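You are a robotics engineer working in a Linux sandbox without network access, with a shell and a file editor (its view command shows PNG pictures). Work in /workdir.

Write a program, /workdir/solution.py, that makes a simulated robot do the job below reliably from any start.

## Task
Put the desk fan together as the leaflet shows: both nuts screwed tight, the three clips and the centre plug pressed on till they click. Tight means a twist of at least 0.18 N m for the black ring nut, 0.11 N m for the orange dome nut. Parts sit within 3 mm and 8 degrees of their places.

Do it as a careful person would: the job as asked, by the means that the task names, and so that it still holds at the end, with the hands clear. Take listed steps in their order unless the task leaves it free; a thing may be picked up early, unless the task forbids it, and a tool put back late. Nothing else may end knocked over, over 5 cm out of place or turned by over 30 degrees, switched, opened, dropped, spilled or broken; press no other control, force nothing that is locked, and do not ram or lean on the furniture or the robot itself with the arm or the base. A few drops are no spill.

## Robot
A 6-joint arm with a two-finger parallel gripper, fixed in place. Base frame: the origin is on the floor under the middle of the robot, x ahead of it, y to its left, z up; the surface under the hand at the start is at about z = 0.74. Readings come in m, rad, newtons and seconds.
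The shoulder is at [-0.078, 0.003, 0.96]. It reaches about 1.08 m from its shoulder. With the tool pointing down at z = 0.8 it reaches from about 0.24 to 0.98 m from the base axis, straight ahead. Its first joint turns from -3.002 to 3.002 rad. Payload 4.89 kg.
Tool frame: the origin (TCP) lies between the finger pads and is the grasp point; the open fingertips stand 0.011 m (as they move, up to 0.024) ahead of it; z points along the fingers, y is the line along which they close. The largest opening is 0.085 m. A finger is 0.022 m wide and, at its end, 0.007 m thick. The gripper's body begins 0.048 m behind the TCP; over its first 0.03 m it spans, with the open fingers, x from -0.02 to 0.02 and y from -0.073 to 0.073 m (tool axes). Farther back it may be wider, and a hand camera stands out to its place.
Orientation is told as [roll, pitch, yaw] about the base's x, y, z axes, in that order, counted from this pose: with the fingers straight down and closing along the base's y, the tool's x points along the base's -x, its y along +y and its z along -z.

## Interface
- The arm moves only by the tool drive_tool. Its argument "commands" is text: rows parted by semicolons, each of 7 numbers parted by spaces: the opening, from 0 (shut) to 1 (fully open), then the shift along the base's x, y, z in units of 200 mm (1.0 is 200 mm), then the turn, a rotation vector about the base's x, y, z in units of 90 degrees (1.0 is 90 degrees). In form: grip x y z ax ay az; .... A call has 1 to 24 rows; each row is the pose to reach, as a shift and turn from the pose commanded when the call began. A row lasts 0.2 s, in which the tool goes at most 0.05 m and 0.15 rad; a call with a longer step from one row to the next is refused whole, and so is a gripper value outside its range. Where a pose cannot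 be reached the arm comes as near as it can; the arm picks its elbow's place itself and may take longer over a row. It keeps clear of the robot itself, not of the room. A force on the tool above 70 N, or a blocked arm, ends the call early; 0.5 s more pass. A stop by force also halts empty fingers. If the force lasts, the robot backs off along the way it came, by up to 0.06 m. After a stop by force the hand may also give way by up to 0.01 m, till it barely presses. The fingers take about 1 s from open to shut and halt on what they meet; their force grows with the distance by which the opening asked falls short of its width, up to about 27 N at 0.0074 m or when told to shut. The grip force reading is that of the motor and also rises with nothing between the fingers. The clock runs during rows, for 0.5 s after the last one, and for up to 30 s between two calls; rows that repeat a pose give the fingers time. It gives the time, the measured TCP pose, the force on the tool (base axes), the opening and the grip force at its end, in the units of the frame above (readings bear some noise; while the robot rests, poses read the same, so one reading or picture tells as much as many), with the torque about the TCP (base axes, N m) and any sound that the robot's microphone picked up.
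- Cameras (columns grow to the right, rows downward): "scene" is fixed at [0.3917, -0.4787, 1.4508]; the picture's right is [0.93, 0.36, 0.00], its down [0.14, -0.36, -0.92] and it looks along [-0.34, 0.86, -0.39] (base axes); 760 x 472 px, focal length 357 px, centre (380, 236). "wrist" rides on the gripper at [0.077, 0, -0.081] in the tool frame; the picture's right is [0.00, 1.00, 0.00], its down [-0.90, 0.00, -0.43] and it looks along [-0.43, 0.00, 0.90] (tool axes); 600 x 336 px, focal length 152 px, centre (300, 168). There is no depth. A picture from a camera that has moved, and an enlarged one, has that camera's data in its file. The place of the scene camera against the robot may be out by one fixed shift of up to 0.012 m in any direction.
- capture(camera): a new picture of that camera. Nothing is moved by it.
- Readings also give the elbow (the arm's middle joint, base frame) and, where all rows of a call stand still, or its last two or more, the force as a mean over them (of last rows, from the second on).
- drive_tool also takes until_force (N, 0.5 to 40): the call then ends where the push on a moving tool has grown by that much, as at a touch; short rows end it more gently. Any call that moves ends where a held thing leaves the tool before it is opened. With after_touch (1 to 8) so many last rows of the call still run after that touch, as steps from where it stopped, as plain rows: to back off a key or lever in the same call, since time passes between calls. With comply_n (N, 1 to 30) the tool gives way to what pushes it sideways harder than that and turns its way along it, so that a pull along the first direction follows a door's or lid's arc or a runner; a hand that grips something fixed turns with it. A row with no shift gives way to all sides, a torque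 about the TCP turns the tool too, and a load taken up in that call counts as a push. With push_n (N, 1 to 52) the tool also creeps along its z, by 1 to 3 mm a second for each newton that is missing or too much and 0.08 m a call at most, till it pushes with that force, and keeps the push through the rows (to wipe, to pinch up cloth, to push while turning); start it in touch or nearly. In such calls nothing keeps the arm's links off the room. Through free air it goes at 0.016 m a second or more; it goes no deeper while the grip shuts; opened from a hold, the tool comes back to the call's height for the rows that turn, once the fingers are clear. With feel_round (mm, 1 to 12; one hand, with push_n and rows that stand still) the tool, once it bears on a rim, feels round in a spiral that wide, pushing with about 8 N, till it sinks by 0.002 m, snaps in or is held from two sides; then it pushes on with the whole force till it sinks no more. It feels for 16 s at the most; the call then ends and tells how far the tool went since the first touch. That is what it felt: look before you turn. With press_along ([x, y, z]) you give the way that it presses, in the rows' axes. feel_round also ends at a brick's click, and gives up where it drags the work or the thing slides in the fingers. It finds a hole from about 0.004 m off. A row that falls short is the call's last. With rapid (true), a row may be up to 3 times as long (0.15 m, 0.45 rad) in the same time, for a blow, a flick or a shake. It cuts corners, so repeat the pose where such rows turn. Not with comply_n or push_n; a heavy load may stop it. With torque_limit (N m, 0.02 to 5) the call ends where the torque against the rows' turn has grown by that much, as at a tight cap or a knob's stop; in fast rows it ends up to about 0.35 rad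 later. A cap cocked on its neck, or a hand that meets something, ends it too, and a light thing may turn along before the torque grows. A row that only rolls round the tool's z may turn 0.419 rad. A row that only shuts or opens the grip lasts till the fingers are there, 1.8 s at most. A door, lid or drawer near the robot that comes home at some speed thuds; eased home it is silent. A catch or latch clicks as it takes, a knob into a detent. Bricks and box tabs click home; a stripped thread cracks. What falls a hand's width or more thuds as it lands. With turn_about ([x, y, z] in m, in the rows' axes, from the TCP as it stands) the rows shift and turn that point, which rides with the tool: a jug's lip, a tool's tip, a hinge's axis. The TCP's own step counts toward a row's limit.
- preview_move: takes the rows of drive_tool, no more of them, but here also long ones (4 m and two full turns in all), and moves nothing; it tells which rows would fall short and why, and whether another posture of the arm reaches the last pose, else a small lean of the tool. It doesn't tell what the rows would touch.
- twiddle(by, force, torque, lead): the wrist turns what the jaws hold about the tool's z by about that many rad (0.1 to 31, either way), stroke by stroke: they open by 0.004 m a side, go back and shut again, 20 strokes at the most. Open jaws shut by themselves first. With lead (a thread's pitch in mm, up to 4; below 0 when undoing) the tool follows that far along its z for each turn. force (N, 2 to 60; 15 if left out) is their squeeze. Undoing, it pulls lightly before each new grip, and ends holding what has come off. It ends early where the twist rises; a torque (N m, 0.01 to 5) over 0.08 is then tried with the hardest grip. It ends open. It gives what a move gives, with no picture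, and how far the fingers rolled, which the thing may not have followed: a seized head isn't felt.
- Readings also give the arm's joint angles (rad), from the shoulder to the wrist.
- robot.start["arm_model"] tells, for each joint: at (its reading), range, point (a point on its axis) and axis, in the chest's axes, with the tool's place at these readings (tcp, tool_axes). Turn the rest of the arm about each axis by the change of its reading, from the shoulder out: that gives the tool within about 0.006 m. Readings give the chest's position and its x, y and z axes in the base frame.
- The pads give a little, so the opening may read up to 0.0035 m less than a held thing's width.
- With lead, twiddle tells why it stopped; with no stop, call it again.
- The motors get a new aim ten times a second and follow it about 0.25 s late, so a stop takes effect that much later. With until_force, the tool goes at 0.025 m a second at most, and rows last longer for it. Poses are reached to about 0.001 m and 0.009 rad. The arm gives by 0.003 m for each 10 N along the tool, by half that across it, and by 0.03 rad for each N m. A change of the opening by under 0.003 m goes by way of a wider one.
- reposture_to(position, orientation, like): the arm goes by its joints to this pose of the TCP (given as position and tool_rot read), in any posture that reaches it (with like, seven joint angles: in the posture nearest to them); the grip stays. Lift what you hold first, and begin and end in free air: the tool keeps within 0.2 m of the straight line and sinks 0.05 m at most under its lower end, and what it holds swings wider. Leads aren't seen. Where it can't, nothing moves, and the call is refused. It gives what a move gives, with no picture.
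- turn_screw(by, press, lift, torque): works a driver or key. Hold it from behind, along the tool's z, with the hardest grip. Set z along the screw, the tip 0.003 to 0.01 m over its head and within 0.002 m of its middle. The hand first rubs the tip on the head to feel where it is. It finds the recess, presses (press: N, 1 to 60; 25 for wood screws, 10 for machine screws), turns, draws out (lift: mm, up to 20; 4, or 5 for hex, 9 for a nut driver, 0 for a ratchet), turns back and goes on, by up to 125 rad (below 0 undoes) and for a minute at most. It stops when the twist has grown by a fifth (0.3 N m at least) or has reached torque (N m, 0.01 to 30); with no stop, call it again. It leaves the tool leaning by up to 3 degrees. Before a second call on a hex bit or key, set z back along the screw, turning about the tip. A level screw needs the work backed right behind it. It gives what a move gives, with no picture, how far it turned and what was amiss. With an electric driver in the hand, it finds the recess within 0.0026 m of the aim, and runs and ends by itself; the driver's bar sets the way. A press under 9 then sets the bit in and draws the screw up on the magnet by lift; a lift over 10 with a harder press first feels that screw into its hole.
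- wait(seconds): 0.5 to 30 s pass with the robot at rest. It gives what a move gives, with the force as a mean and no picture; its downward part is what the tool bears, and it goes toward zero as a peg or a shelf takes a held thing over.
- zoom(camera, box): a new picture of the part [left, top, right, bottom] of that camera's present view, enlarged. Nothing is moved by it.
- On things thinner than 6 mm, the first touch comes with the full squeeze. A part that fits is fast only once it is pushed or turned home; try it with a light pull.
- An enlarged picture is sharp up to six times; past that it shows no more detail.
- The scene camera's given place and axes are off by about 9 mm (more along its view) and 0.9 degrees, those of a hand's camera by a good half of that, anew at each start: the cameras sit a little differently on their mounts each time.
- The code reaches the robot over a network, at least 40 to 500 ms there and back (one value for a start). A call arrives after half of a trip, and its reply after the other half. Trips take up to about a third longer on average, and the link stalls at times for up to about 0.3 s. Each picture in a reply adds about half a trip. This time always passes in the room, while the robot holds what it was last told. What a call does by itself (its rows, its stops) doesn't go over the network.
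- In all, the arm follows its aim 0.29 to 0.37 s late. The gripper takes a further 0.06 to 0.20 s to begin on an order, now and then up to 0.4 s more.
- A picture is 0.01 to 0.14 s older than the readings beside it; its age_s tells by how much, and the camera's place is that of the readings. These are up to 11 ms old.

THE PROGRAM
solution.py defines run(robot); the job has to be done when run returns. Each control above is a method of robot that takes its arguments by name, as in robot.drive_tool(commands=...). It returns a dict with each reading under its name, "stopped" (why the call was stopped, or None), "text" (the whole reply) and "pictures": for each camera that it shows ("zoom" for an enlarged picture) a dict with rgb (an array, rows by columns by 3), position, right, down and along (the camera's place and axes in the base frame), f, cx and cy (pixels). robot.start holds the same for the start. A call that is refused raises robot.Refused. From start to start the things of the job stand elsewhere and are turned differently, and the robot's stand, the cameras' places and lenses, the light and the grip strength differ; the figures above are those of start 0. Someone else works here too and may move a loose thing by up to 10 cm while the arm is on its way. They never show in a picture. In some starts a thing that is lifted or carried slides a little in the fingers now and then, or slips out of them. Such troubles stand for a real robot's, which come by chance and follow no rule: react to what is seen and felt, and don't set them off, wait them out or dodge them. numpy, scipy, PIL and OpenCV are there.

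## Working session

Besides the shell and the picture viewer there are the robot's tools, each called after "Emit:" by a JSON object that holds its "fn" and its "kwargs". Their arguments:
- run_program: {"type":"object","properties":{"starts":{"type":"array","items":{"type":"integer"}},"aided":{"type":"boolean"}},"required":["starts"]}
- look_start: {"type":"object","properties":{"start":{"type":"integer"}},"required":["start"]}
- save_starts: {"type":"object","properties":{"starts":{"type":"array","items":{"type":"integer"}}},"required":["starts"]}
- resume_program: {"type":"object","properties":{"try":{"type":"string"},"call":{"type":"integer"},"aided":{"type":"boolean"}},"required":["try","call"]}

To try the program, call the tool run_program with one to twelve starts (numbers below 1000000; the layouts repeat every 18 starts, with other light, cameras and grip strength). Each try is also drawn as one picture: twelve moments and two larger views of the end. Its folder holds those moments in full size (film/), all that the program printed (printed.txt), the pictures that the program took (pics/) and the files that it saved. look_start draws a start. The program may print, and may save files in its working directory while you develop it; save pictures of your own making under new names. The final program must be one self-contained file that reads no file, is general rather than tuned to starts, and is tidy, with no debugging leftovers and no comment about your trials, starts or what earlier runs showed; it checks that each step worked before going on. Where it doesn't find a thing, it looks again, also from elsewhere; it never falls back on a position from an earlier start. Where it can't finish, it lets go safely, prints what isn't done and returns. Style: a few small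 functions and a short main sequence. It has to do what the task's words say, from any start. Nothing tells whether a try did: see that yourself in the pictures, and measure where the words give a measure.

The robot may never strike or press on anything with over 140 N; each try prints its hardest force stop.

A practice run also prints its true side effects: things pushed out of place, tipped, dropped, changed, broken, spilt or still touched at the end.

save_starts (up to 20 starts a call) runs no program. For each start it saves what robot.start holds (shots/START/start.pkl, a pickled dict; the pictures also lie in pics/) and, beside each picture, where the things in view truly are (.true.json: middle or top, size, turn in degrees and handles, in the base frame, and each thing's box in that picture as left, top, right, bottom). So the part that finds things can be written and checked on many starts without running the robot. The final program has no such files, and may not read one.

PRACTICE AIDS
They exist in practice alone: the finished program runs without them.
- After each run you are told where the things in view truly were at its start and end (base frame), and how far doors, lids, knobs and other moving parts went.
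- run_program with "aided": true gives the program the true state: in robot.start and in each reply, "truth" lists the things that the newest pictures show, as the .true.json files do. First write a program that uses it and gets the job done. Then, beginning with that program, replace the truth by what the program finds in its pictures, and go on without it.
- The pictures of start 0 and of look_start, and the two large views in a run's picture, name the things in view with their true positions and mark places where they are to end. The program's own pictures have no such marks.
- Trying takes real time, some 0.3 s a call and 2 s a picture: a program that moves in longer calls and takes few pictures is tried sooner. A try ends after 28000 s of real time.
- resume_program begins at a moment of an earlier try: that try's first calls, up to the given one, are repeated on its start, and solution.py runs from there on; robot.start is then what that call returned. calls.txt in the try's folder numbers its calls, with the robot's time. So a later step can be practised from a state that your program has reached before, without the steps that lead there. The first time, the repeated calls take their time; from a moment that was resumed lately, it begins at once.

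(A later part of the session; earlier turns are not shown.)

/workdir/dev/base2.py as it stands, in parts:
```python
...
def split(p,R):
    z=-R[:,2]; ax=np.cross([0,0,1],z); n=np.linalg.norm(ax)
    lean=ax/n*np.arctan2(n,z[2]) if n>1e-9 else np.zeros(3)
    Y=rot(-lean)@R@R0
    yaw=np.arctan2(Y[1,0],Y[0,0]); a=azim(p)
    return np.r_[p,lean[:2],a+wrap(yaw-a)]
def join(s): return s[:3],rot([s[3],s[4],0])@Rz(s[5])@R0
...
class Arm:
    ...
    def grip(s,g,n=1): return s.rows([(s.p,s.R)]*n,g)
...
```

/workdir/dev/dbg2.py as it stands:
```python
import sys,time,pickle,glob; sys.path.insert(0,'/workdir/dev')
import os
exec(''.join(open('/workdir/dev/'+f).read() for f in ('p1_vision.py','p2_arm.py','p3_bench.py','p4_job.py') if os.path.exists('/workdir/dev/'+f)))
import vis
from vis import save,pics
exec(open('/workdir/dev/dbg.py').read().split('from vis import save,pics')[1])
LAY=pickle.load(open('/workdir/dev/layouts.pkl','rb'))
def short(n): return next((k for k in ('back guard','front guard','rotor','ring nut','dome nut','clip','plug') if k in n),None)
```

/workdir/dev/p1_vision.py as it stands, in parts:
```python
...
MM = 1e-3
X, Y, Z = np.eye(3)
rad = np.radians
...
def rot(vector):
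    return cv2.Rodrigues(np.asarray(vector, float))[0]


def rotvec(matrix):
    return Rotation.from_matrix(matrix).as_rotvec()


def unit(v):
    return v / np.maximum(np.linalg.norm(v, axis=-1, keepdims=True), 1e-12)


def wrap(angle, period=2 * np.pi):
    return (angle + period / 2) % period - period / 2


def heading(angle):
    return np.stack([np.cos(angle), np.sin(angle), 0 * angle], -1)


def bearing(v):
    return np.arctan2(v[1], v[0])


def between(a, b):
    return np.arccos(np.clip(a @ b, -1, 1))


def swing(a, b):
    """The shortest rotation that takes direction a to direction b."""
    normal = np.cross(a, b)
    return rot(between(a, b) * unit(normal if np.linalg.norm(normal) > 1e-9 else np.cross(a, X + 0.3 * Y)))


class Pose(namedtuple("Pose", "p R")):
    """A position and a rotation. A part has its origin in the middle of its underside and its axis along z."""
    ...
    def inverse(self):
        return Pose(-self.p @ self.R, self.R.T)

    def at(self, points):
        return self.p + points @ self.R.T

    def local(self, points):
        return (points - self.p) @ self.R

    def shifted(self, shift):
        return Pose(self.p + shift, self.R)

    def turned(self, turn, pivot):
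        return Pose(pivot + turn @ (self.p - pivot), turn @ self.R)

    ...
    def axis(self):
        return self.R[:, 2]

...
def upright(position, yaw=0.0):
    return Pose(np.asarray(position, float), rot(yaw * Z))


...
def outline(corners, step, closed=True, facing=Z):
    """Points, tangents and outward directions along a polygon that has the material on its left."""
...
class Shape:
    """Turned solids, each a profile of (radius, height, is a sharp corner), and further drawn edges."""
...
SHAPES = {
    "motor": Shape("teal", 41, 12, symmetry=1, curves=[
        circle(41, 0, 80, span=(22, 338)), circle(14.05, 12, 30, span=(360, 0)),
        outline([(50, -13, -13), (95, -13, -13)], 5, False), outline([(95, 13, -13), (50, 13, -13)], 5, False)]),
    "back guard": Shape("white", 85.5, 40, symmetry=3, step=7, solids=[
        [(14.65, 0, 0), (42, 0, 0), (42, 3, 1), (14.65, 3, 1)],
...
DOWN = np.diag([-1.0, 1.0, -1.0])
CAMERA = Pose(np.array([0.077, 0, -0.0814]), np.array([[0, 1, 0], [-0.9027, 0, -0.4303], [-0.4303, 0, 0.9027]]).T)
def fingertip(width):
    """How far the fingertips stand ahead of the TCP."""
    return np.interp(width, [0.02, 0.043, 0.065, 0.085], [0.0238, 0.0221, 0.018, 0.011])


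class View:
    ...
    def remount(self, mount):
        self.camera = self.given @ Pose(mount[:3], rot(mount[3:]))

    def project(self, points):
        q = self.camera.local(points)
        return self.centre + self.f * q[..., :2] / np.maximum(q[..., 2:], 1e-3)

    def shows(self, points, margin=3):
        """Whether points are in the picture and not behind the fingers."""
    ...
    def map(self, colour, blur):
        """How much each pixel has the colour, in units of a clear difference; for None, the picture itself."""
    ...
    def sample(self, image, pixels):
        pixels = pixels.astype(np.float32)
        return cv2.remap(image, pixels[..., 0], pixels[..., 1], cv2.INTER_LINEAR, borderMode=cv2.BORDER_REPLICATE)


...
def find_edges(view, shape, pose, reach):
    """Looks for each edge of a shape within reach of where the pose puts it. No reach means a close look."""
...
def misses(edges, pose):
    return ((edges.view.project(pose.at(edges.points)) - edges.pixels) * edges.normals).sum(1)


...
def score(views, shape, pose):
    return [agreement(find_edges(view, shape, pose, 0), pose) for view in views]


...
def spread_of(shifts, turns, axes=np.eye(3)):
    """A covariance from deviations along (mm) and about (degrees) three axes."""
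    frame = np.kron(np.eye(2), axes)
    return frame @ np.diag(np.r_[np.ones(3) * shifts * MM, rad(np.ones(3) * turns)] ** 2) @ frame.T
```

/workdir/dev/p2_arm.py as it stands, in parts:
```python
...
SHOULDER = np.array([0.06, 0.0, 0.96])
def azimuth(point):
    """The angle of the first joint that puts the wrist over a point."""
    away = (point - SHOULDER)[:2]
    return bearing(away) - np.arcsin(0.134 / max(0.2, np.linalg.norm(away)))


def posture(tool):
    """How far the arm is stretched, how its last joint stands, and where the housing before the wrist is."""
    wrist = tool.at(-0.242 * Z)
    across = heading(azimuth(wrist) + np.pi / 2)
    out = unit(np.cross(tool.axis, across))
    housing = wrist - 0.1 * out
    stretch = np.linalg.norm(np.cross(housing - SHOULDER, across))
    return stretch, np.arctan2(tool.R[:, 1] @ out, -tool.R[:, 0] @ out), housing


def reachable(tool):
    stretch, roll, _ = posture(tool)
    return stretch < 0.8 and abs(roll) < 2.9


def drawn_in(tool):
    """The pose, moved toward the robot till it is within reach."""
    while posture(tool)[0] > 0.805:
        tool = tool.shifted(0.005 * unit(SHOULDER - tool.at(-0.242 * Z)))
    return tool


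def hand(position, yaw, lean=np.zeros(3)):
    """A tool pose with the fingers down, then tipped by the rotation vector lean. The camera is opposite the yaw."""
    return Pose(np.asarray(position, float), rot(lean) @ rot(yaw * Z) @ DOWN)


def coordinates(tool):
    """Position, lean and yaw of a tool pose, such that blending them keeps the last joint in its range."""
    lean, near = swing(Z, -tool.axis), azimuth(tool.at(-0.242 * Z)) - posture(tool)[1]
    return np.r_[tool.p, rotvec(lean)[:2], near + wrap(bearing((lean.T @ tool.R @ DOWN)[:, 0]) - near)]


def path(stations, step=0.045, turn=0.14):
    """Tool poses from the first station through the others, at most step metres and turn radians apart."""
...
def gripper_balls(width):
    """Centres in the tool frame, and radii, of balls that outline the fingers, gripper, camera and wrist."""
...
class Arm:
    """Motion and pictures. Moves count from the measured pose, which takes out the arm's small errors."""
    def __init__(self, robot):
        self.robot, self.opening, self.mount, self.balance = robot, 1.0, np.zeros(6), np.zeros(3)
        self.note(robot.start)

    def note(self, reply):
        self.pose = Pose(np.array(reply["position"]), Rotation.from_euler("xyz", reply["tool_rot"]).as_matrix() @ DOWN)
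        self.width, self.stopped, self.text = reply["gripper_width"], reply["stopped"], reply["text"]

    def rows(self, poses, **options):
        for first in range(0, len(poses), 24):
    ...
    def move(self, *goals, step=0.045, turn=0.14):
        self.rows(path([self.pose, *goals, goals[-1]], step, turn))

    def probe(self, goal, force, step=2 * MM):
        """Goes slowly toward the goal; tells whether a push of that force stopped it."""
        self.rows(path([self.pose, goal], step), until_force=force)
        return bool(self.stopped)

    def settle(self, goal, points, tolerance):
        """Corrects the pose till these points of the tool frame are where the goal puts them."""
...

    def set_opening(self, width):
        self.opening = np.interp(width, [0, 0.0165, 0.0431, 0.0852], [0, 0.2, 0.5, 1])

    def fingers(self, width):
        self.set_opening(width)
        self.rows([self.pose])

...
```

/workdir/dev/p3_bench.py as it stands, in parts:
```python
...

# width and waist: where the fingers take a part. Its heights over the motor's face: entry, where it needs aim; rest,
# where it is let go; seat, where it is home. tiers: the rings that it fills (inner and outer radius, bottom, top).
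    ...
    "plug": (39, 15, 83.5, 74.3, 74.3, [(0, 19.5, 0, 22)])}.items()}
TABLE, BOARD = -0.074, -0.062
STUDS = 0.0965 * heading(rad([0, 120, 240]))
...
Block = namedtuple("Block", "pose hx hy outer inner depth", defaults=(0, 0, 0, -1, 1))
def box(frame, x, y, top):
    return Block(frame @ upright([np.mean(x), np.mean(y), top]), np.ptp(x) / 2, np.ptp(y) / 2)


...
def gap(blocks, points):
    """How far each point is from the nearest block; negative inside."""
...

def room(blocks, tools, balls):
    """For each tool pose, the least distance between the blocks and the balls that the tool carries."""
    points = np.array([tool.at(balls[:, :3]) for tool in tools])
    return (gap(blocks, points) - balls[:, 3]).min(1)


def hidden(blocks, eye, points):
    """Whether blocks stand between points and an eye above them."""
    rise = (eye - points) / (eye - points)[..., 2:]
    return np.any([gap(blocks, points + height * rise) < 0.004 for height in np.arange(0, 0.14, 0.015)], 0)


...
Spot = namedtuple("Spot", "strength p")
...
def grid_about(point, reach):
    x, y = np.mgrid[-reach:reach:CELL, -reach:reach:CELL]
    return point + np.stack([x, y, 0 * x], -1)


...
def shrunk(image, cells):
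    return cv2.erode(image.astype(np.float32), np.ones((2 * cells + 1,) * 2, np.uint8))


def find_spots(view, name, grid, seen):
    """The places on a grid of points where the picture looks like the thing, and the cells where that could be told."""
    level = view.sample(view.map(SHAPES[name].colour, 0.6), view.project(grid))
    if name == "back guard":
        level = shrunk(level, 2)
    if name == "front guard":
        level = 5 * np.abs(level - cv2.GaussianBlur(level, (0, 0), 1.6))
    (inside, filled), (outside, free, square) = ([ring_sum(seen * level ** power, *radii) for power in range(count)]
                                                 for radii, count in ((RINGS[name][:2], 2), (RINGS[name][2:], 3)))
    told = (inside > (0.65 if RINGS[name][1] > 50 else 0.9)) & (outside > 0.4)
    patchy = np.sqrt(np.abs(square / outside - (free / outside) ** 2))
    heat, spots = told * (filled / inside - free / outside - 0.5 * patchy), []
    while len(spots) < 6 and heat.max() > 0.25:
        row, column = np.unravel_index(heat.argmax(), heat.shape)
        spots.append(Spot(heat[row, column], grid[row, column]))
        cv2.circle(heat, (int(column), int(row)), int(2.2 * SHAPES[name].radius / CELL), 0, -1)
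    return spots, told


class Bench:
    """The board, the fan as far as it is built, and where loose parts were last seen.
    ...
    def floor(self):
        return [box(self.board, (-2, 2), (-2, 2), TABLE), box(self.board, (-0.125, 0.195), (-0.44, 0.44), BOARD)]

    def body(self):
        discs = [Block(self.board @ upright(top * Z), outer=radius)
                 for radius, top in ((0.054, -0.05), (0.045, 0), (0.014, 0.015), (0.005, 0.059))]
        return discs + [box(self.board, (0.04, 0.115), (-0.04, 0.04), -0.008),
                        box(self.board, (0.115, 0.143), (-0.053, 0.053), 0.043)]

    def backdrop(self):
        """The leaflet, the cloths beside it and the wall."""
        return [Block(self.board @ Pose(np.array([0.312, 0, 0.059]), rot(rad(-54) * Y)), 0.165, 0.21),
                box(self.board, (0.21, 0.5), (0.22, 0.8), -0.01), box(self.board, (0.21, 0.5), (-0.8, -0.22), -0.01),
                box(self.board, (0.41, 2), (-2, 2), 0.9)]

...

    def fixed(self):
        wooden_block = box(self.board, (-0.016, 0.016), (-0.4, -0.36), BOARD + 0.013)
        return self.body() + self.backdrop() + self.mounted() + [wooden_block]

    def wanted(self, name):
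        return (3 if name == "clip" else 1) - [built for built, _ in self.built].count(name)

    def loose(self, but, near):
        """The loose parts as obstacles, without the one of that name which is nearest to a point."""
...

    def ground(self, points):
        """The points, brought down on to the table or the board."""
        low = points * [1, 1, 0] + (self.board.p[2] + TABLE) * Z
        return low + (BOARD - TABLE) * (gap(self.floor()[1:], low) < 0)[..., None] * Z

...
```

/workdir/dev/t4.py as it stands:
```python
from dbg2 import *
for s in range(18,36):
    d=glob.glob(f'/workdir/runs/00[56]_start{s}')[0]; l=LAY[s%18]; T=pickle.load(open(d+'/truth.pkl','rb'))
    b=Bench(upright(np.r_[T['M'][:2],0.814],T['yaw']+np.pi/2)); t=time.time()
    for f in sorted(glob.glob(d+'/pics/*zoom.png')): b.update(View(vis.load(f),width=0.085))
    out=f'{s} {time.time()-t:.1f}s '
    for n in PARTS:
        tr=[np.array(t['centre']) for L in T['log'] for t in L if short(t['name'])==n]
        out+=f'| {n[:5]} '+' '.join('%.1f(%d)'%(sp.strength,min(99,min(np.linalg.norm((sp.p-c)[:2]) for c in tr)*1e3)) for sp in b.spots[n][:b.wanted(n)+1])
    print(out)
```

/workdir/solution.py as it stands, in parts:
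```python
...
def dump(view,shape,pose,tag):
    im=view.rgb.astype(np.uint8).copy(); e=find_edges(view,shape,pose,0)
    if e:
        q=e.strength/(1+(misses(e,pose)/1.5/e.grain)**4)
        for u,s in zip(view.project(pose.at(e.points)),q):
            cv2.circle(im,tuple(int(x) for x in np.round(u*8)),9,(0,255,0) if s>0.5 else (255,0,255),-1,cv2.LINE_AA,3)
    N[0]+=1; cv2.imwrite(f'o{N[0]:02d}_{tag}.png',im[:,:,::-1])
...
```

```bash
cd /workdir/dev && python3 - <<'E'
s=open('p3_bench.py').read()
s=s.replace('''    heat, spots = told * (filled / inside - free / outside - 0.5 * patchy), []
    while len(spots) < 6 and heat.max() > 0.25:
        row, column = np.unravel_index(heat.argmax(), heat.shape)
        spots.append(Spot(heat[row, column], grid[row, column]))
''','''    heat, inner, spots = told * (filled / inside - free / outside - 0.5 * patchy), shrunk(told, 1), []
    while len(spots) < 6 and heat.max() > 0.25:
        row, column = np.unravel_index(heat.argmax(), heat.shape)
        spots += [Spot(heat[row, column], grid[row, column])] * int(inner[row, column])
''')
a=s.index('# width and waist'); b=s.index('TABLE, BOARD')
s=s[:a]+'''# guide: the thing that a part is lined up on. width, waist: where the fingers take it. Its heights over the motor's
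# face: entry, where it needs aim; rest, where a light push brings it at least; seat, where it is home.
# tiers: the rings that it fills (inner and outer radius, bottom, top).
Part = namedtuple("Part", "guide width waist entry rest seat tiers")
PARTS = {name: Part(guide, *(np.multiply(size, MM) for size in sizes)) for name, (guide, *sizes) in {
    "back guard": ("motor", 3, 31, 14.5, 1.5, 0, [(0, 55, 0, 6), (55, 75, 3, 18), (75, 86, 15, 40)]),
    "ring nut": ("back guard", 43.5, 9, 14.5, 11.3, 3, [(0, 23, 0, 14)]),
    "rotor": ("ring nut", 37, 23.5, 59, 27, 24.2, [(0, 19, 0, 26), (0, 69, 0, 18)]),
    "dome nut": ("rotor", 28, 7.5, 59, 56.8, 50, [(0, 14, 0, 17)]),
    "front guard": ("back guard", 43, 39.5, 55, 42, 40, [(0, 21.5, 0, 44), (0, 72, 0, 34), (0, 86, 0, 20)]),
    "clip": ("front guard", 14.3, 8.5, 55, 50, 44.6, [(0, 7.5, 0, 16)]),
    "plug": ("front guard", 39, 15, 83.5, 80, 74.3, [(0, 19.5, 0, 22)])}.items()}
THREADS = {"ring nut": (1.5 * MM, 0.26), "dome nut": (1.25 * MM, 0.17)}  # pitch, and the twist to tighten it with
'''+s[b:]
a=s.index('def room('); b=s.index('def hidden(')
s=s[:a]+'''def outline_balls(name, pose):
    """Points round the edges of a part, in the form of gripper_balls."""
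    around = heading(rad(np.arange(0, 360, 20)))
    points = [radius * around + z * Z for _, radius, *heights in PARTS[name].tiers for z in heights]
    return np.pad(pose.at(np.concatenate(points)), ((0, 0), (0, 1)))


def room(blocks, tools, balls):
    """For each tool pose, the least distance between the blocks and the balls that the tool carries."""
    points = np.array([tool.at(balls[:, :3]) for tool in tools])
    return (gap(blocks, points) - balls[:, 3]).min(1)


def arm_room(blocks, tools):
    """The same for the housings at the end of the forearm."""
    return gap(blocks, np.array([posture(tool)[2] for tool in tools])).min(1) - 0.065


def shortfall(distance, wish):
    return np.maximum(1 - distance / wish, 0)


'''+s[b:]
s=s.replace('''    def ground(self, points):''','''    def forget(self, name, point):
        near = SHAPES[name].radius + 0.01
        self.spots[name] = [spot for spot in self.spots[name] if np.linalg.norm((spot.p - point)[:2]) > near]

    def expect(self, name, point):
        self.forget(name, point)
        self.spots[name].insert(0, Spot(9.0, point))

    def places(self, name):
        """The poses in which a part would be home, for each way that it may be turned."""
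        home = self.fan @ upright(PARTS[name].seat * Z)
        if name == "clip":
            home = self.fan @ upright(-STUDS[-self.wanted(name)] + PARTS[name].seat * Z)
        turns = np.arange(60, 360, 120) if "guard" in name else np.arange(0, 360, 10)
        return [home @ upright(0 * Z, turn) for turn in rad(turns)]

    def ground(self, points):''')
open('p3_bench.py','w').write(s)
s=open('p2_arm.py').read()
s=s.replace("and where the housing before the wrist is","and where the housings at the forearm's end are")
s=s.replace("-tool.R[:, 0] @ out), housing","-tool.R[:, 0] @ out), [housing, housing - 0.13 * across]")
s=s.replace('''reply["stopped"], reply["text"]
''','''reply["stopped"], reply["text"]
        self.snaps += "snap" in self.text
''')
s=s.replace('''        self.robot, self.opening, self.mount, self.balance = robot, 1.0, np.zeros(6), np.zeros(3)
''','''        self.robot, self.opening, self.mount, self.balance = robot, 1.0, np.zeros(6), np.zeros(3)
        self.held, self.grip, self.snaps = None, None, 0
''')
s=s.replace('''    def set_opening(''','''    def roll(self, angle, advance=0.0, **options):
        """Turns the tool about its own axis."""
        shares = np.linspace(0, 1, int(abs(angle) / 0.4) + 2)[1:]
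        self.rows([self.pose @ upright(share * advance * Z, share * angle) for share in shares], **options)

    def set_opening(''')
open('p2_arm.py','w').write(s)
E
cat > p4_job.py <<'E'

# ---------------------------------------------------------------- getting about and looking


class Failure(Exception):
    pass


def travel(arm, bench, goal):
    """Goes to the goal, as low as clears all that may be in the way."""
    balls = gripper_balls(max(arm.width, 0.085 * arm.opening))
    if arm.held:
        balls = np.r_[balls, outline_balls(arm.held, arm.grip)]
    fan = Block(upright(bench.board.p + bench.top() * Z), outer=0.11 if bench.built else 0.05)
    blocks = bench.body() + bench.backdrop()[:1] + [fan, box(bench.board, (-2, 2), (-2, 2), BOARD + 0.048)]
    for level in np.arange(min(arm.pose.p[2], goal.p[2]), bench.board.p[2] + 0.3, 0.01):
        ends = [drawn_in(end.shifted(max(level - end.p[2], 0) * Z)) for end in (arm.pose, goal)]
        if room(blocks, path(ends[:1] + ends, 0.02), balls).min() > 0.008:
            break
    arm.move(*ends, goal, step=0.03 if arm.held else 0.045)


def viewpoint(arm, bench, point, distance, other=None):
    """Brings the open hand to where its camera sees a point well, from another side than the other view did."""
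    leans = [0 * Z] + [tilt * heading(way) for tilt in (0.3, 0.6) for way in rad(np.arange(0, 360, 45))]
    tools = [hand(point, yaw, lean) @ upright(-distance * Z) for yaw in rad(np.arange(0, 360, 20)) for lean in leans]
    tools = [tool for tool in map(drawn_in, tools) if reachable(tool) or abs(posture(tool)[1]) < 2.6]
    eyes, here = np.array([tool.at(CAMERA.p) for tool in tools]), coordinates(arm.pose)
    cost = np.array([between(-tool.axis, Z) + 0.15 * abs(coordinates(tool)[5] - here[5])
                     + 20 * np.linalg.norm(tool.local(point) - distance * Z) for tool in tools])
    cost += 5 * shortfall(room(bench.fixed() + bench.floor(), tools, gripper_balls(0.085)), 0.012)
    if gap(bench.fixed(), point) > 0.004:
        cost += sum(0.5 * hidden(bench.fixed(), eyes, point + 0.012 * side + 0 * eyes) for side in (X, Y, -X, -Y))
    if other:
        cost += 4 * shortfall(np.array([between(unit(eye - point), unit(other.camera.p - point)) for eye in eyes]), 0.55)
    arm.set_opening(0.085)
    travel(arm, bench, tools[cost.argmin()])


def look_at(arm, name, point, margin=0.012):
    return arm.look(point, 2.4 * SHAPES[name].radius + margin)


def sight_motor(arm, centre, reach):
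    """Where a wide picture shows the motor's face, each place with the direction of the fan's foot."""
    view, grid = arm.look(), grid_about(centre, reach)
    ways = rad(np.arange(0, 360, 2))
    for spot in find_spots(view, "motor", grid, view.shows(grid))[0][:3]:
        rays = spot.p - 0.01 * Z + np.arange(0.052, 0.11, 0.003)[:, None, None] * heading(ways)
        teal = (view.sample(view.map("teal", 0.6), view.project(rays)) * view.shows(rays)).mean(0)
        yield upright(spot.p, ways[sum(np.roll(teal, k) for k in range(-6, 7)).argmax()])


def find_fan(arm):
    """Looks over the table for the motor; returns its rough pose."""
    start, height = arm.pose, 0.814
    for side in (0, 0.6, -0.6, 1.2, -1.2):
        position = SHOULDER + 0.45 * heading(bearing(start.p - SHOULDER) + side) + 0.16 * Z
        arm.move(hand(position, azimuth(position)))
        for sighting in list(sight_motor(arm, np.r_[position[:2], height], 0.6)):
            arm.move(drawn_in(hand(sighting.p + 0.24 * Z, azimuth(sighting.p)).shifted(0.06 * heading(azimuth(sighting.p)))))
            for guess in sight_motor(arm, sighting.p, 0.2):
                view = arm.look(guess.p, 0.2)
                found = fit([view], SHAPES["motor"], [guess], spread_of(10, (1, 1, 5)), 0.008)
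                if found.score > 0.45:
                    return found.pose
    raise Failure("the fan's body was not found")


def calibrate(arm, motor):
    """Sees the motor from all sides, to learn both its pose and how the camera sits on the hand."""
    views, shape, facing = [], SHAPES["motor"], azimuth(motor.p)
    for turn, offset, lean in ((0, (0, 0, 0.19), 0 * Z), (-1.5, (0, 0.06, 0.13), 0 * Z), (-1.5, (0, 0, 0.11), -0.35 * Y),
                               (0, (0.05, 0, 0.11), 0.35 * X), (1.5, (0, 0, 0.11), 0.3 * Y), (1.5, (0, -0.06, 0.13), 0 * Z)):
        tool = hand(motor.p, facing + turn) @ Pose(0 * Z, rot(lean)) @ upright(-np.array(offset))
        arm.move(drawn_in(tool))
        views.append(arm.look(motor.p, 0.15))
    poses = [fit([view], shape, [motor], spread_of(8, (1, 1, 3)), 0.008).pose for view in views]
    change = np.zeros(12)
    scale = np.r_[[0.01] * 3, [0.02] * 3, [0.02] * 3, 0.003, 0.003, 0.1]

    def errors(change):
        for view in views:
            view.remount(change[:6])
        pose = motor.turned(rot(change[9:]), motor.p).shifted(change[6:9])
        return np.concatenate([misses(e, pose) * e.strength for e in edges] + [change / scale])

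    for _ in range(3):
        edges = [e for e in (find_edges(view, shape, pose, 0) for view, pose in zip(views, poses)) if e]
        change = least_squares(errors, change, loss="soft_l1" , x_scale=scale).x
        errors(change)
        poses = [motor.turned(rot(change[9:]), motor.p).shifted(change[6:9])] * len(views)
    if np.median(score(views, shape, poses[0])) < 0.45:
        raise Failure("the camera could not be set up on the motor")
    arm.mount = change[:6]
    return upright(poses[0].p, poses[0].yaw)


SURVEYS = [[(-0.03, 0.29, 0), (-0.06, 0, 0), (0.15, -0.08, 90), (-0.03, -0.29, 0)],
           [(0.08, -0.42, 90), (-0.2, -0.25, 0), (-0.2, 0.25, 0), (0.08, 0.42, -90), (0.12, 0.1, -90), (0, -0.15, 90)]]


def survey(arm, bench, stations):
    """Wide pictures from high over the board; the stations are places and turns of the hand."""
    views = []
    arm.set_opening(0.085)
    for x, y, turn in stations:
        travel(arm, bench, drawn_in(hand(bench.board.at(np.array([x, y, 0.2])), bench.board.yaw + rad(turn))))
        views.append(arm.look())
        bench.update(views[-1])
    return views


def attitudes(name, point, floor):
    """Guesses for a part that lies at a point: upright, overturned and, if it is small, tipped or on its side."""
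    shape = SHAPES[name]
    if shape.symmetry:
        turns = [rot(yaw * Z) @ rot(flip * X) for flip in (0, np.pi)
                 for yaw in np.arange(0, 2 * np.pi / shape.symmetry, 0.3 if flip else 0.2)]
    else:
        turns = [np.eye(3), rot(np.pi * X)] + [rot(rad(tilt) * heading(way)) for tilt, count in ((28, 6), (90, 8))
                                               for way in np.arange(count) * 2 * np.pi / count]
    poses = [Pose(point - turn @ shape.middle, turn) for turn in turns]
    return [pose.shifted(max(floor - outline_balls(name, pose)[:, 2].min(), -0.005) * Z) for pose in poses]


def examine(arm, bench, name, point):
    """Two close pictures of what lies at a point; returns them with the best fit of the part."""
    shape, views = SHAPES[name], [look_at(arm, name, point, 0.03)]
    viewpoint(arm, bench, point, 0.075 + 0.45 * shape.radius, views[0])
    views.append(look_at(arm, name, point, 0.03))
    reach = min(0.004 + 0.2 * shape.radius, 0.014)
    found = fit(views, shape, attitudes(name, point, bench.ground(point)[2]), spread_of(10, 15), reach)
    again = [found.pose.shifted(0.7 * reach * way) for way in (0 * X, X, Y, -X, -Y)]
    return fit(views, shape, again, spread_of(10, 15), reach), views


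def locate(arm, bench, name):
    """Finds a loose part and how it lies."""
    for stations in (None, *SURVEYS, *SURVEYS):
        if stations:
            survey(arm, bench, stations)
        tried = []
        for _ in range(6):
            spots = [s.p for s in bench.spots[name] if all(np.linalg.norm(s.p - p) > 0.015 for p in tried)]
            if not spots or len(tried) > 1:
                break
            viewpoint(arm, bench, spots[0], 0.075 + 0.45 * SHAPES[name].radius)
            bench.update(arm.look())
            near = [s.p for s in bench.spots[name] if np.linalg.norm((s.p - spots[0])[:2]) < 0.012 + 0.4 * SHAPES[name].radius]
            if near:
                found, views = examine(arm, bench, name, near[0])
                if found.score > 0.42:
                    bench.expect(name, found.pose.at(SHAPES[name].middle))
                    return levelled(found.pose, name), views
                tried.append(near[0])
                bench.update(arm.look())
    raise Failure(f"the {name} was not found")


def levelled(pose, name):
    """A small part that seems to lean just a little stands upright."""
    if SHAPES[name].symmetry or between(pose.axis, Z) > rad(5):
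        return pose
    return pose.turned(swing(pose.axis, Z), pose.at(SHAPES[name].middle))


# ---------------------------------------------------------------- taking and setting down

STEEPEST = rad(62)
BITE = 4 * MM


def skew(grip):
    """How far a held part's top leans toward the camera."""
    return np.arctan2(grip.axis[0], -grip.axis[2])


def grasps(name, part):
    """Tool poses that take a part, each with a cost; a high one means that it must be set down and taken anew."""
    spec, tilt = PARTS[name], between(part.axis, Z)
    tip = fingertip(spec.width)
    if name == "back guard":
        rim = [upright(0.0839 * heading(way) + spec.waist * Z, way + side * np.pi / 2)
               for way in rad([45, 75, 165, 195, 285, 315]) for side in (1, -1)]
        return [(part @ place @ Pose(0 * Z, rot(lean * Y) @ DOWN) @ upright((BITE - tip) * Z), 3 * abs(lean))
                for place in rim for lean in (0, 0.2, -0.2)]
    if tilt > rad(5):
        part = Pose(part.p, np.array([np.cross(unit(np.cross(Z, part.axis)), part.axis), unit(np.cross(Z, part.axis)), part.axis]).T)
    found = []
    for lean in rad([0, 8, -8, 16, -16, 24, -24, 35, 48, 60, 70, 78, 90, 105, 120, 135, 152, 165, 180]):
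        left = max(abs(lean) - STEEPEST, 0)
        cost = 2 * abs(lean) if abs(lean) < 0.45 else 2.5 + 4 * max(left - 0.3, 0)
        for roll in rad(np.arange(0, 360, 10)):
            place = part @ upright(spec.waist * Z, roll) @ Pose(0 * Z, rot(lean * Y) @ DOWN)
            slant = between(-place.axis, Z)
            if slant < STEEPEST + 0.05 and abs(place.R[2, 1]) < 0.4:
                found += [(place @ upright([0.003 * (name == "clip"), 0, bite - tip]), cost + slant ** 2 + extra)
                          for bite, extra in ((BITE, 0), (1.5 * MM, 0.7))]
    return found


def standoff(tool, name):
    return tool @ upright(-(0.02 + min(SHAPES[name].height / 2, 0.01) + 0.06 * between(-tool.axis, Z) ** 2) * Z)


def plan_grasp(bench, name, part, failed):
    """The best grasp that has room, as a tool pose and the opening to go in with."""
    options = [(tool, cost) for tool, cost in grasps(name, part) if reachable(tool)]
    if not options:
        raise Failure(f"the {name} is out of reach")
    tools, cost = [tool for tool, _ in options], np.array([cost for _, cost in options])
    blocks, width = bench.fixed() + bench.loose(name, part.p), PARTS[name].width
    way_in = [[drawn_in(standoff(tool, name).shifted(rise * Z)) for tool in tools] for rise in (0, 0.04, 0.08)]
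    cost += 6 * shortfall(np.min([room(blocks, poses, gripper_balls(width + 0.012)) for poses in way_in], 0), 0.006)
    cost += 6 * shortfall(arm_room(blocks + bench.floor(), tools), 0.02)
    cost += [0.15 * abs(posture(tool)[1]) + sum(2 * (between(tool.R[:, 1], old.R[:, 1]) % (np.pi - 0.3) < 0.3) for old in failed)
             for tool in tools]
    totals = {}
    for play in (0.012, 0.007):
        balls = np.r_[gripper_balls(width + play), gripper_balls(width)[:16]]
        totals[width + play] = (cost + 60 * (0.012 - play) + 6 * shortfall(room(blocks, tools, balls), 0.009) ** 2
                                + 4 * shortfall(room(bench.floor(), tools, balls) + MM, 0.004) ** 2)
    opening = min(totals, key=lambda opening: totals[opening].min())
    return tools[totals[opening].argmin()], opening


def check_grip(arm):
    """Measures how the part sits in the fingers now; tells whether it is still there."""
    name, shape = arm.held, SHAPES[arm.held]
    if abs(arm.width - PARTS[name].width) < min(0.005, 0.7 * PARTS[name].width):
        view = look_at(arm, name, (arm.pose @ arm.grip).at(shape.middle), 0.022)
        guess, axes = view.tool @ arm.grip, view.tool.R
        if name != "back guard":
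            guess = guess.shifted(-arm.grip.at(PARTS[name].waist * Z)[1] * axes[:, 1])
        slides = [guess.shifted(axes @ [x, 0, z] * MM) for x in (0, -5, 5) for z in (0, -5, 5)]
        if shape.symmetry:
            slides += [guess.turned(rot(turn * Z), view.tool.p) for turn in (-0.1, 0.1)]
            found = fit([view], shape, slides, spread_of(8, 8), 0.006)
        else:
            found = fit([view], shape, slides, spread_of((5, 0.2, 5), (1, 8, 1), axes), 0.003)
            if np.linalg.norm(found.pose.at(shape.middle) - guess.at(shape.middle)) < 0.002:
                steady = fit([view], shape, [guess], spread_of((0.06, 0.2, 0.06), (0.5, 0.5, 1), axes), 0.002)
                found = steady if steady.score > 0.75 * found.score else found
        if found.score > 0.3:
            arm.grip = view.tool.inverse() @ found.pose
            return True
    return False


def let_go(arm):
    """Opens a little and rises."""
    name, arm.held = arm.held, None
    arm.fingers(PARTS[name].width + 0.012)
    arm.move(drawn_in(standoff(arm.pose, name).shifted(0.01 * Z)), step=0.015)


def pick(arm, bench, name, failed):
    """Finds a part and takes it; tells whether it is in the fingers."""
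    part, views = locate(arm, bench, name)
    grasp, opening = plan_grasp(bench, name, part, failed)
    arm.set_opening(opening)
    travel(arm, bench, standoff(grasp, name))
    views.append(look_at(arm, name, part.at(SHAPES[name].middle)))
    found = fit(views, SHAPES[name], [part], spread_of(2, 3), 0.002)
    if found.score < 0.3:
        return False
    grasp = grasp.shifted(found.pose.at(PARTS[name].waist * Z) - part.at(PARTS[name].waist * Z))
    part = levelled(found.pose, name)
    if not arm.probe(grasp, 3, 3 * MM):
        arm.settle(grasp, fingertip(opening) * Z[None], 1.1 * MM)
    if np.linalg.norm(arm.pose.p - grasp.p) < 0.003:
        arm.fingers(0)
        arm.held, arm.grip = name, arm.pose.inverse() @ part
        if check_grip(arm):
            bench.forget(name, part.at(SHAPES[name].middle))
            arm.move(arm.pose.shifted(0.012 * Z) if between(-grasp.axis, Z) < 0.5 else standoff(grasp, name), step=0.01)
            return True
    failed.append(grasp)
    arm.held = name
    let_go(arm)
    return False


def set_down(arm, bench):
    """Puts the held part on a free piece of the board, as near upright as the hand can turn it."""
    name, angle = arm.held, skew(arm.grip)
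    lean = np.clip(angle - 0.2 * (angle > 0.8), -0.45, STEEPEST) if angle > -2 else 0
    blocks, load = bench.fixed() + bench.loose(None, arm.pose.p), outline_balls(name, arm.grip)
    spots = bench.board.at(np.array([(x, y, BOARD) for x in np.arange(-0.07, 0.15, 0.03) for y in np.arange(-0.38, 0.39, 0.03)]))
    spot_cost = (np.linalg.norm(spots - arm.pose.p, axis=1) + 4 * shortfall(gap(blocks, spots + MM * Z), SHAPES[name].radius + 0.05)
                 + 8 * shortfall(np.linalg.norm((spots - bench.fan.p)[:, :2], axis=1), 0.17 + SHAPES[name].radius)
                 + 8 * shortfall(1.4 - np.linalg.norm((spots - SHOULDER)[:, :2], axis=1), 0.6))
    tools, cost = [], []
    for index in np.argsort(spot_cost)[:25]:
        for turn in rad(np.arange(-150, 151, 15)):
            tool = Pose(0 * Z, rot((azimuth(spots[index]) + turn) * Z) @ rot(lean * Y) @ DOWN)
            points = tool.at(load[:, :3])
            tool = tool.shifted(spots[index] - np.r_[points.mean(0)[:2], points[:, 2].min()])
            if reachable(tool):
                tools.append(tool)
                cost.append(spot_cost[index] + 0.05 * abs(coordinates(tool)[5] - coordinates(arm.pose)[5])
                            + abs(lean) * abs(abs(turn) - np.pi / 2))
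    cost += 5 * shortfall(room(blocks, tools, gripper_balls(arm.width + 0.012)), 0.025)
    cost += 5 * shortfall(arm_room(blocks + bench.floor(), tools), 0.03)
    goal = tools[cost.argmin()]
    travel(arm, bench, goal.shifted(0.015 * Z))
    if check_grip(arm):
        arm.probe(goal.shifted(-0.008 * Z), 2.5)
    bench.expect(name, (arm.pose @ arm.grip).at(SHAPES[name].middle))
    let_go(arm)


# ---------------------------------------------------------------- putting the parts on


def measure(arm, name, guess, spread, heights=(0,)):
    """Fits a part on the fan in a new picture."""
    view = look_at(arm, name, guess.at(SHAPES[name].middle), 0.02)
    return fit([view], SHAPES[name], [guess.shifted(height * MM * Z) for height in heights], spread, 0.004)


def line_up(arm, bench, name):
    """Measures where the fan stands now, on the thing that the next part is lined up on."""
    guide = PARTS[name].guide
    known = dict(bench.built).get(guide, bench.fan)
    for other in (None, arm):
        viewpoint(arm, bench, bench.fan.p + bench.top() * Z, 0.07, other and arm.look())
        found = measure(arm, guide, known, spread_of((3, 3, 0.1), (0.1, 0.1, 3)))
        if found.score > 0.4:
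            turn = wrap(found.pose.yaw - bench.fan.yaw - np.pi, 2 * np.pi / 3) if "guard" in guide else 0
            bench.fan = upright(np.r_[found.pose.p[:2], bench.fan.p[2]], bench.fan.yaw + turn)
            return
    raise Failure(f"the {guide} is not where it should be")


def best_place(arm, bench, name):
    """Of the ways that a part may be turned on the fan, the one that suits the hand."""
    places = bench.places(name)
    tools = [place @ arm.grip.inverse() for place in places]
    cost = np.array([9 * (not reachable(tool)) + 0.1 * abs(posture(tool)[1]) for tool in tools])
    cost += shortfall(room(bench.body() + bench.backdrop(), tools, gripper_balls(arm.width + 0.012)), 0.012)
    if name == "clip":
        outward = unit((places[0].p - bench.fan.p) * [1, 1, 0])
        cost += [3 * between(tool.R[:, 0], outward) for tool in tools]
    return places[cost.argmin()]


def insert(arm, bench):
    """Carries the held part to the fan and slips it on; tells whether it went on."""
    name = arm.held
    part, home, points = PARTS[name], best_place(arm, bench, name), SHAPES[name].radius * np.array([X, -X]) * bool(SHAPES[name].symmetry == 3)

    def tool_at(height):
        return home.shifted((height - part.seat) * Z) @ arm.grip.inverse()

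    def height():
        return bench.fan.local((arm.pose @ arm.grip).p)[2]

    travel(arm, bench, tool_at(bench.top() + 0.012))
    for force in (4, 7, 10):
        if not check_grip(arm):
            return False
        arm.move(tool_at(part.entry + 0.003), step=0.015)
        arm.settle(tool_at(part.entry + 0.003), arm.grip.at(points), 0.5 * MM)
        arm.probe(tool_at(part.seat - 0.002), force, (2 if part.entry - part.rest > 0.01 else 1) * MM)
        if not check_grip(arm):
            return False
        if height() < part.rest + 1.2 * MM:
            if name in ("clip", "plug"):
                arm.probe(arm.pose.shifted((part.seat - height() - 0.008) * Z), 22, MM)
            return True
        arm.move(tool_at(part.entry + 0.008), step=0.01)
    return False


def screw(arm, bench, name):
    """Runs a nut down its thread in long strokes, then tightens it; tells whether the twist was reached."""
    part, (pitch, twist) = PARTS[name], THREADS[name]
    nut, stops = upright(bench.fan.p + part.rest * Z), 0

    def take_hold(roll):
        nonlocal nut
        found = measure(arm, name, nut, spread_of((1, 1, 3), 1), (0, -2))
        if found.score < 0.35 or np.linalg.norm((found.pose.p - bench.fan.p)[:2]) > 0.005:
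            return False
        nut = upright(found.pose.p)
        tool = hand(nut.p + (part.waist - BITE + fingertip(part.width)) * Z, azimuth(nut.p) - roll)
        arm.roll(roll - posture(arm.pose)[1])
        arm.move(tool, step=0.01) if np.linalg.norm(tool.p - arm.pose.p) > 0.004 else None
        arm.settle(tool, np.array([0.02 * Z, -0.02 * Z]), 0.8 * MM)
        return True

    arm.move(hand(arm.pose.p * Z + nut.p * [1, 1, 0], coordinates(arm.pose)[5]))
    for _ in range(14):
        if not take_hold(-2.7):
            return False
        arm.fingers(part.width - 0.0045)
        arm.roll(5.4, 0.86 * pitch + 0.4 * MM, torque_limit=0.07)
        stops = stops + 1 if arm.stopped else 0
        arm.fingers(part.width + 0.009)
        if stops > (0 if nut.p[2] - bench.fan.p[2] < part.seat + 0.0025 else 2):
            break
    for _ in range(4):
        if not take_hold(np.clip(posture(arm.pose)[1], -1.5, 0.5)):
            return False
        arm.note(arm.robot.twiddle(by=6.3, force=15, torque=twist, lead=pitch / MM))
        if "rose to the torque" in arm.text:
            return True
    return False


def press(arm, bench, name):
    """Pushes a clip or the plug home with the shut fingers."""
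    home = bench.places(name)[0]
    outward = 0.003 * unit((home.p - bench.fan.p) * [1, 1, 0]) * (name == "clip")
    top = hand(home.p + outward + (SHAPES[name].height + fingertip(0)) * Z, coordinates(arm.pose)[5])
    arm.move(top.shifted(0.016 * Z))
    arm.fingers(0)
    arm.probe(top.shifted(-0.01 * Z), 25, MM)
    arm.move(top.shifted(0.016 * Z))


def confirm(arm, bench, name):
    """Looks whether a part is home; if so it counts as built, else it is looked for there."""
    shape, seen = SHAPES[name], arm.pose
    homes = bench.places(name)[:3 if "guard" in name else 1]
    viewpoint(arm, bench, homes[0].at(shape.height * Z), 0.055)
    turns = np.arange(0, 72, 12) if name == "rotor" else [0]
    guesses = [homes[0] @ upright(rise * MM * Z, turn) for rise in (0, 4) for turn in rad(turns)]
    view = look_at(arm, name, homes[0].at(shape.middle), 0.025)
    found = fit([view], shape, guesses, spread_of((3, 3, 5), 6) if shape.symmetry else spread_of((0.5, 0.5, 4), 2), 0.005)
    error = found.pose.p - homes[0].p
    if found.score > 0.4 and np.linalg.norm(error[:2]) < 0.004 and abs(error[2]) < 0.0022 and between(found.pose.axis, Z) < 0.07:
        bench.built.append((name, upright(np.r_[found.pose.p[:2], homes[0].p[2]], found.pose.yaw)))
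        return True
    return False


def mount(arm, bench, name):
    """One step of the leaflet, tried till it has worked."""
    failed = []
    line_up(arm, bench, name) if bench.built else None
    for _ in range(9):
        if not pick(arm, bench, name, failed):
            continue
        if abs(skew(arm.grip)) > 0.55:
            set_down(arm, bench)
            continue
        snaps = arm.snaps
        if not insert(arm, bench):
            if check_grip(arm):
                set_down(arm, bench)
                line_up(arm, bench, name)
                continue
            arm.held = None
            arm.fingers(0.085)
            bench.update(arm.look())
        else:
            let_go(arm)
            if name in THREADS and not screw(arm, bench, name):
                continue
            if name in ("clip", "plug") and arm.snaps == snaps:
                press(arm, bench, name)
        if confirm(arm, bench, name):
            return
    raise Failure(f"the {name} did not go on")


def clear_around_fan(arm, bench):
    """Moves small parts away that the guard would come to cover."""
    for name in ("ring nut", "dome nut", "clip", "plug"):
        failed = []
        for _ in range(6):
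            spots = bench.spots[name][:bench.wanted(name)]
            near = [spot.p for spot in spots if np.linalg.norm((spot.p - bench.fan.p)[:2]) < 0.135]
            if not near:
                break
            bench.expect(name, near[0])
            if pick(arm, bench, name, failed):
                set_down(arm, bench)


def set_up(arm):
    """Finds the fan, the board and the loose parts."""
    bench = Bench(calibrate(arm, find_fan(arm)))
    views = survey(arm, bench, SURVEYS[0])
    bench.board = fit(views, SHAPES["board"], [bench.fan], spread_of((2, 2, 0.01), (0.01, 0.01, 2)), 0.015).pose
    return bench


STEPS = ["back guard", "ring nut", "rotor", "dome nut", "front guard", "clip", "clip", "clip", "plug"]


def run(robot):
    arm, bench = Arm(robot), None
    try:
        bench = set_up(arm)
        clear_around_fan(arm, bench)
        for name in STEPS:
            mount(arm, bench, name)
        print("The fan is put together.")
    except (Failure, robot.Refused) as trouble:
        print(f"Stopped: {trouble}. Not done: {', '.join(STEPS[len(bench.built) if bench else 0:])}.")
        if arm.held:
            set_down(arm, bench)
    arm.move(drawn_in(arm.pose.shifted(0.06 * Z)))
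E
python3 - <<'E'
s=open('p3_bench.py').read()
s=s.replace('''    def fixed(self):''','''    def top(self):
        """The height of the fan's highest point over the motor's face."""
        return max([0.059] + [PARTS[name].seat + SHAPES[name].height for name, _ in self.built])

    def fixed(self):''')
open('p3_bench.py','w').write(s)
s=open('p1_vision.py').read()
s=s.replace('''    "back guard": Shape(''','''    "board": Shape("orange", 440, 0, curves=[
        outline([(-125, -440, -62), (195, -440, -62), (195, 440, -62), (-125, 440, -62)], 20)]),
    "back guard": Shape(''')
open('p1_vision.py','w').write(s)
E
cat > z_debug.py <<'E'

# ---------------------------------------------------------------- debugging (dev only)
import pickle, time, functools, traceback
np.set_printoptions(precision=1, suppress=True, linewidth=200)
DBG = dict(n=0, arm=None, log=open('log.txt', 'w', buffering=1), depth=0, t=0)
def show(pose): return f'p{(pose.p*1e3).round(1)} tilt{np.degrees(rotvec(swing(Z,pose.axis)))[:2].round(1)} yaw{np.degrees(pose.yaw):.1f}'
def showt(tool): c=coordinates(tool); return f'p{(c[:3]*1e3).round(1)} lean{np.degrees(c[3:5]).round(0)} yaw{np.degrees(c[5]):.0f}'
def log(*a): print(f"{DBG['t']:5.0f}", ' '*DBG['depth'], *a, file=DBG['log'])
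def brief(x):
    if isinstance(x, Fit): return f'{x.score:.2f} {show(x.pose)}'
    if isinstance(x, Pose): return show(x)
    if isinstance(x, (tuple, list)): return '(' + ', '.join(b for b in map(brief, x) if b) + ')'
    if isinstance(x, np.ndarray): return str((x*1e3).round(0)) if x.size < 7 else ''
    if isinstance(x, (str, bool, int, float, np.bool_)): return str(x)[:20]
    return ''
def traced(name):
    f = globals()[name]
    def g(*a, **k):
        log('>', name, *[b for b in map(brief, a) if b and b != '()'][:2]); DBG['depth'] += 1
        try: r = f(*a, **k)
        finally: DBG['depth'] -= 1
        if name == 'plan_grasp': log('<', name, showt(r[0]), r[1], 'skew %.0f' % np.degrees(skew(r[0].inverse() @ a[2])))
        elif name == 'check_grip': log('<', name, r, 'w', a[0].width, (a[0].grip.p*1e3), 'skew %.1f' % np.degrees(skew(a[0].grip)))
        elif brief(r): log('<', name, brief(r))
        return r
    globals()[name] = g
for _n in 'find_fan calibrate survey examine locate plan_grasp check_grip let_go pick set_down line_up insert screw press confirm mount clear_around_fan'.split():
    if _n in globals(): traced(_n)
_fit = fit
def fit(views, shape, guesses, spread, reach):
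    t = time.process_time(); r = _fit(views, shape, guesses, spread, reach)
    name = next(k for k, v in SHAPES.items() if v is shape)
    log('fit', name, [v.id for v in views], brief(r), np.array(score(views, shape, r.pose))*100 if len(views) > 1 else '', '%.1fs' % (time.process_time()-t))
    with open('fits.pkl', 'ab') as f: pickle.dump((name, [v.id for v in views], [tuple(g) for g in guesses], spread, reach, r.score, tuple(r.pose)), f)
    return r
_look = Arm.look
def look(self, point=None, size=None):
    v = _look(self, point, size); DBG['n'] += 1; v.id = DBG['n']
    with open('views.pkl', 'ab') as f: pickle.dump((v.id, point is None, self.mount, self.balance, self.width, tuple(v.given), v.f), f)
    return v
Arm.look = look
_note = Arm.note
def note(self, reply):
    _note(self, reply); DBG['t'] = reply['t']; DBG['arm'] = self
    known = ('t:','position','tool_rot','wrist_force','torque:','gripper_width','grasp_force','joint','elbow','chest','mean force')
    extra = [l[:130] for l in self.text.split('\n') if l and not l.startswith(known)]
    if extra and reply['t'] > 0: log('!', showt(self.pose), 'w', self.width, ' / '.join(extra).replace('the force on the tool changed by as much as was asked; the commanded pose now lies on the row\'s line, as far alon', 'FORCE'))
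Arm.note = note
_update = Bench.update
def update(self, view):
    t = time.process_time(); _update(self, view); DBG['bench'] = self
    log('spots', view.id, '%.1fs' % (time.process_time()-t), *[f"{n[:5]}:" + ','.join('%.1f(%d %d)' % (s.strength, *(s.p[:2]*1e3)) for s in self.spots[n][:self.wanted(n)+(n=='dome nut')]) for n in PARTS if self.wanted(n)])
Bench.update = update
_run = run
def run(robot):
    try: (globals().get('test') or _run)(robot)
    except Exception: log(traceback.format_exc()); print('CRASH', traceback.format_exc()[-600:])
    log('mount', DBG['arm'].mount*1e3)
E
cat > x1.py <<'E'
def test(robot):
    arm=Arm(robot); bench=set_up(arm); log('fan',show(bench.fan),'board',show(bench.board))
    for name in ('back guard','front guard','rotor','ring nut','dome nut','plug','clip'):
        part,views=locate(arm,bench,name); plan_grasp(bench,name,part,[])
E
cat > mk.sh <<'E'
#!/bin/bash
# mk.sh -> clean; mk.sh z_debug.py [x1.py] -> with logging / a test
cd /workdir/dev; cat p1_vision.py p2_arm.py p3_bench.py p4_job.py "$@" > ../solution.py; python3 -m py_compile ../solution.py
E
./mk.sh z_debug.py x1.py; python3 t4.py | cut -c1-170
```

```text
18 2.7s | back  2.7(5) 1.3(99)| ring  1.6(1) 0.6(99)| rotor 1.6(9)| dome  3.8(1) 1.1(99)| front 1.6(17) 1.0(99)| clip 2.1(1) 2.1(1) 2.0(6)| plug 2.2(2) 0.5(99)
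19 2.7s | back  2.3(11) 1.5(99)| ring  2.4(10) 0.6(99)| rotor 1.8(12)| dome  2.9(7) 0.8(99)| front 1.5(7) 0.7(99)| clip 2.2(5) 2.1(7) 2.1(8)| plug 2.3(9) 0.4(99)
20 2.3s | back  2.9(12) 1.5(99)| ring  2.4(10) 0.9(99)| rotor 1.7(16)| dome  2.9(8) 1.1(99)| front 1.9(18) 0.9(99)| clip 2.3(6) 2.2(5) 2.1(5)| plug 2.3(8) 0.4(99)
21 2.5s | back  2.4(8) 1.1(99)| ring  3.0(6) 0.6(99)| rotor 1.8(4)| dome  2.5(0) 0.9(99)| front 1.2(25) 0.9(99)| clip 2.1(0) 2.0(0) 1.9(0)| plug 2.3(0) 0.3(99)
22 2.5s | back  2.7(12) 1.1(99)| ring  2.1(4) 0.7(99)| rotor 1.6(11)| dome  3.2(2) 0.6(99)| front 1.5(13) 1.0(99)| clip 2.3(1) 2.2(3) 2.1(2) 0.4(99)| plug 2.2(3) 0.8(99)
23 2.6s | back  2.7(14) 1.4(99)| ring  2.7(9) 0.9(99)| rotor 1.7(17)| dome  2.5(3) 1.0(99)| front 1.9(11) 0.9(99)| clip 2.3(22) 2.2(6) 2.2(5)| plug 2.2(10) 0.6(99)
24 2.6s | back  3.0(14) 1.3(99)| ring  2.7(15) 0.7(99)| rotor 1.6(6)| dome  2.9(5) 1.5(99)| front 1.8(18) 1.0(99)| clip 2.1(2) 2.0(8) 2.0(12) 0.4(99)| plug 2.2(13) 0.4(99
25 2.7s | back  2.6(2) 1.2(99)| ring  2.5(9) 0.9(99)| rotor 1.7(3)| dome  2.6(11) 1.1(99)| front 1.4(12) 0.6(99)| clip 2.3(5) 2.3(7) 2.1(6)| plug 2.3(6) 0.7(99)
26 2.7s | back  2.3(2) 1.3(99)| ring  2.8(10) 0.8(99)| rotor 1.6(1)| dome  2.2(9) 1.1(99)| front 1.5(27) 0.9(99)| clip 2.2(4) 2.2(3) 1.9(6) 0.4(99)| plug 2.2(4) 0.6(99)
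27 2.7s | back  2.4(7) 1.2(99)| ring  2.7(4) 0.6(99)| rotor 1.7(5)| dome  0.8(99) 0.6(99)| front 1.9(18) 1.0(99)| clip 2.1(2) 2.1(2) 2.0(3) 0.5(99)| plug 2.2(2) 0.5(99)
28 2.6s | back  2.9(3) 1.2(99)| ring  2.3(11) 1.1(99)| rotor 1.6(10)| dome  2.2(7) 1.2(99)| front 1.7(21) 0.8(99)| clip 2.2(9) 2.2(17) 2.1(15)| plug 2.2(8) 0.5(99)
29 3.0s | back  2.2(3) 1.0(99)| ring  2.8(12) 0.6(99)| rotor 1.7(11)| dome  3.0(6) 0.5(99)| front 1.1(23) 0.8(99)| clip 2.3(1) 2.3(2) 2.2(3) 0.5(99)| plug 2.3(3) 0.5(99)
30 2.7s | back  2.4(8) 1.1(99)| ring  3.0(8) 0.7(99)| rotor 1.7(7)| dome  0.8(99) 0.6(99)| front 1.6(12) 0.8(99)| clip 2.3(3) 2.3(3) 2.1(3)| plug 2.3(3) 0.6(99)
31 2.6s | back  2.4(6) 1.8(99)| ring  2.5(5) 1.1(99)| rotor 1.6(9)| dome  2.4(3) 0.8(99)| front 1.2(17) 0.8(99)| clip 2.2(9) 2.1(5) 2.1(10) 0.4(99)| plug 2.2(4) 0.7(99)
32 2.7s | back  2.8(10) 1.0(99)| ring  2.3(5) 0.4(99)| rotor 1.7(12)| dome  3.5(5) 0.7(99)| front 1.3(12) 1.0(99)| clip 2.2(7) 2.2(7) 2.2(8) 0.4(99)| plug 2.3(7) 0.7(99)
33 2.7s | back  2.2(5) 0.9(99)| ring  2.5(13) 0.7(99)| rotor 1.7(12)| dome  3.5(5) 0.8(99)| front 1.6(19) 0.7(99)| clip 2.3(7) 2.2(6) 2.0(4) 0.4(99)| plug 2.2(10) 0.5(99)
34 2.6s | back  2.1(11) 0.9(99)| ring  1.9(2) 0.5(99)| rotor 1.6(5)| dome  2.5(1) 0.8(99)| front 0.8(99) 0.7(25)| clip 2.2(1) 2.1(6) 1.8(1) 0.3(99)| plug 2.3(0) 0.5(99)
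35 2.5s | back  2.5(9) 1.3(99)| ring  2.2(9) 0.8(99)| rotor 1.6(14)| dome  1.5(14) 1.3(99)| front 1.8(21) 0.6(99)| clip 2.2(11) 2.0(13) 1.9(6) 0.3(99)| plug 2.3(10) 0.4(9
```

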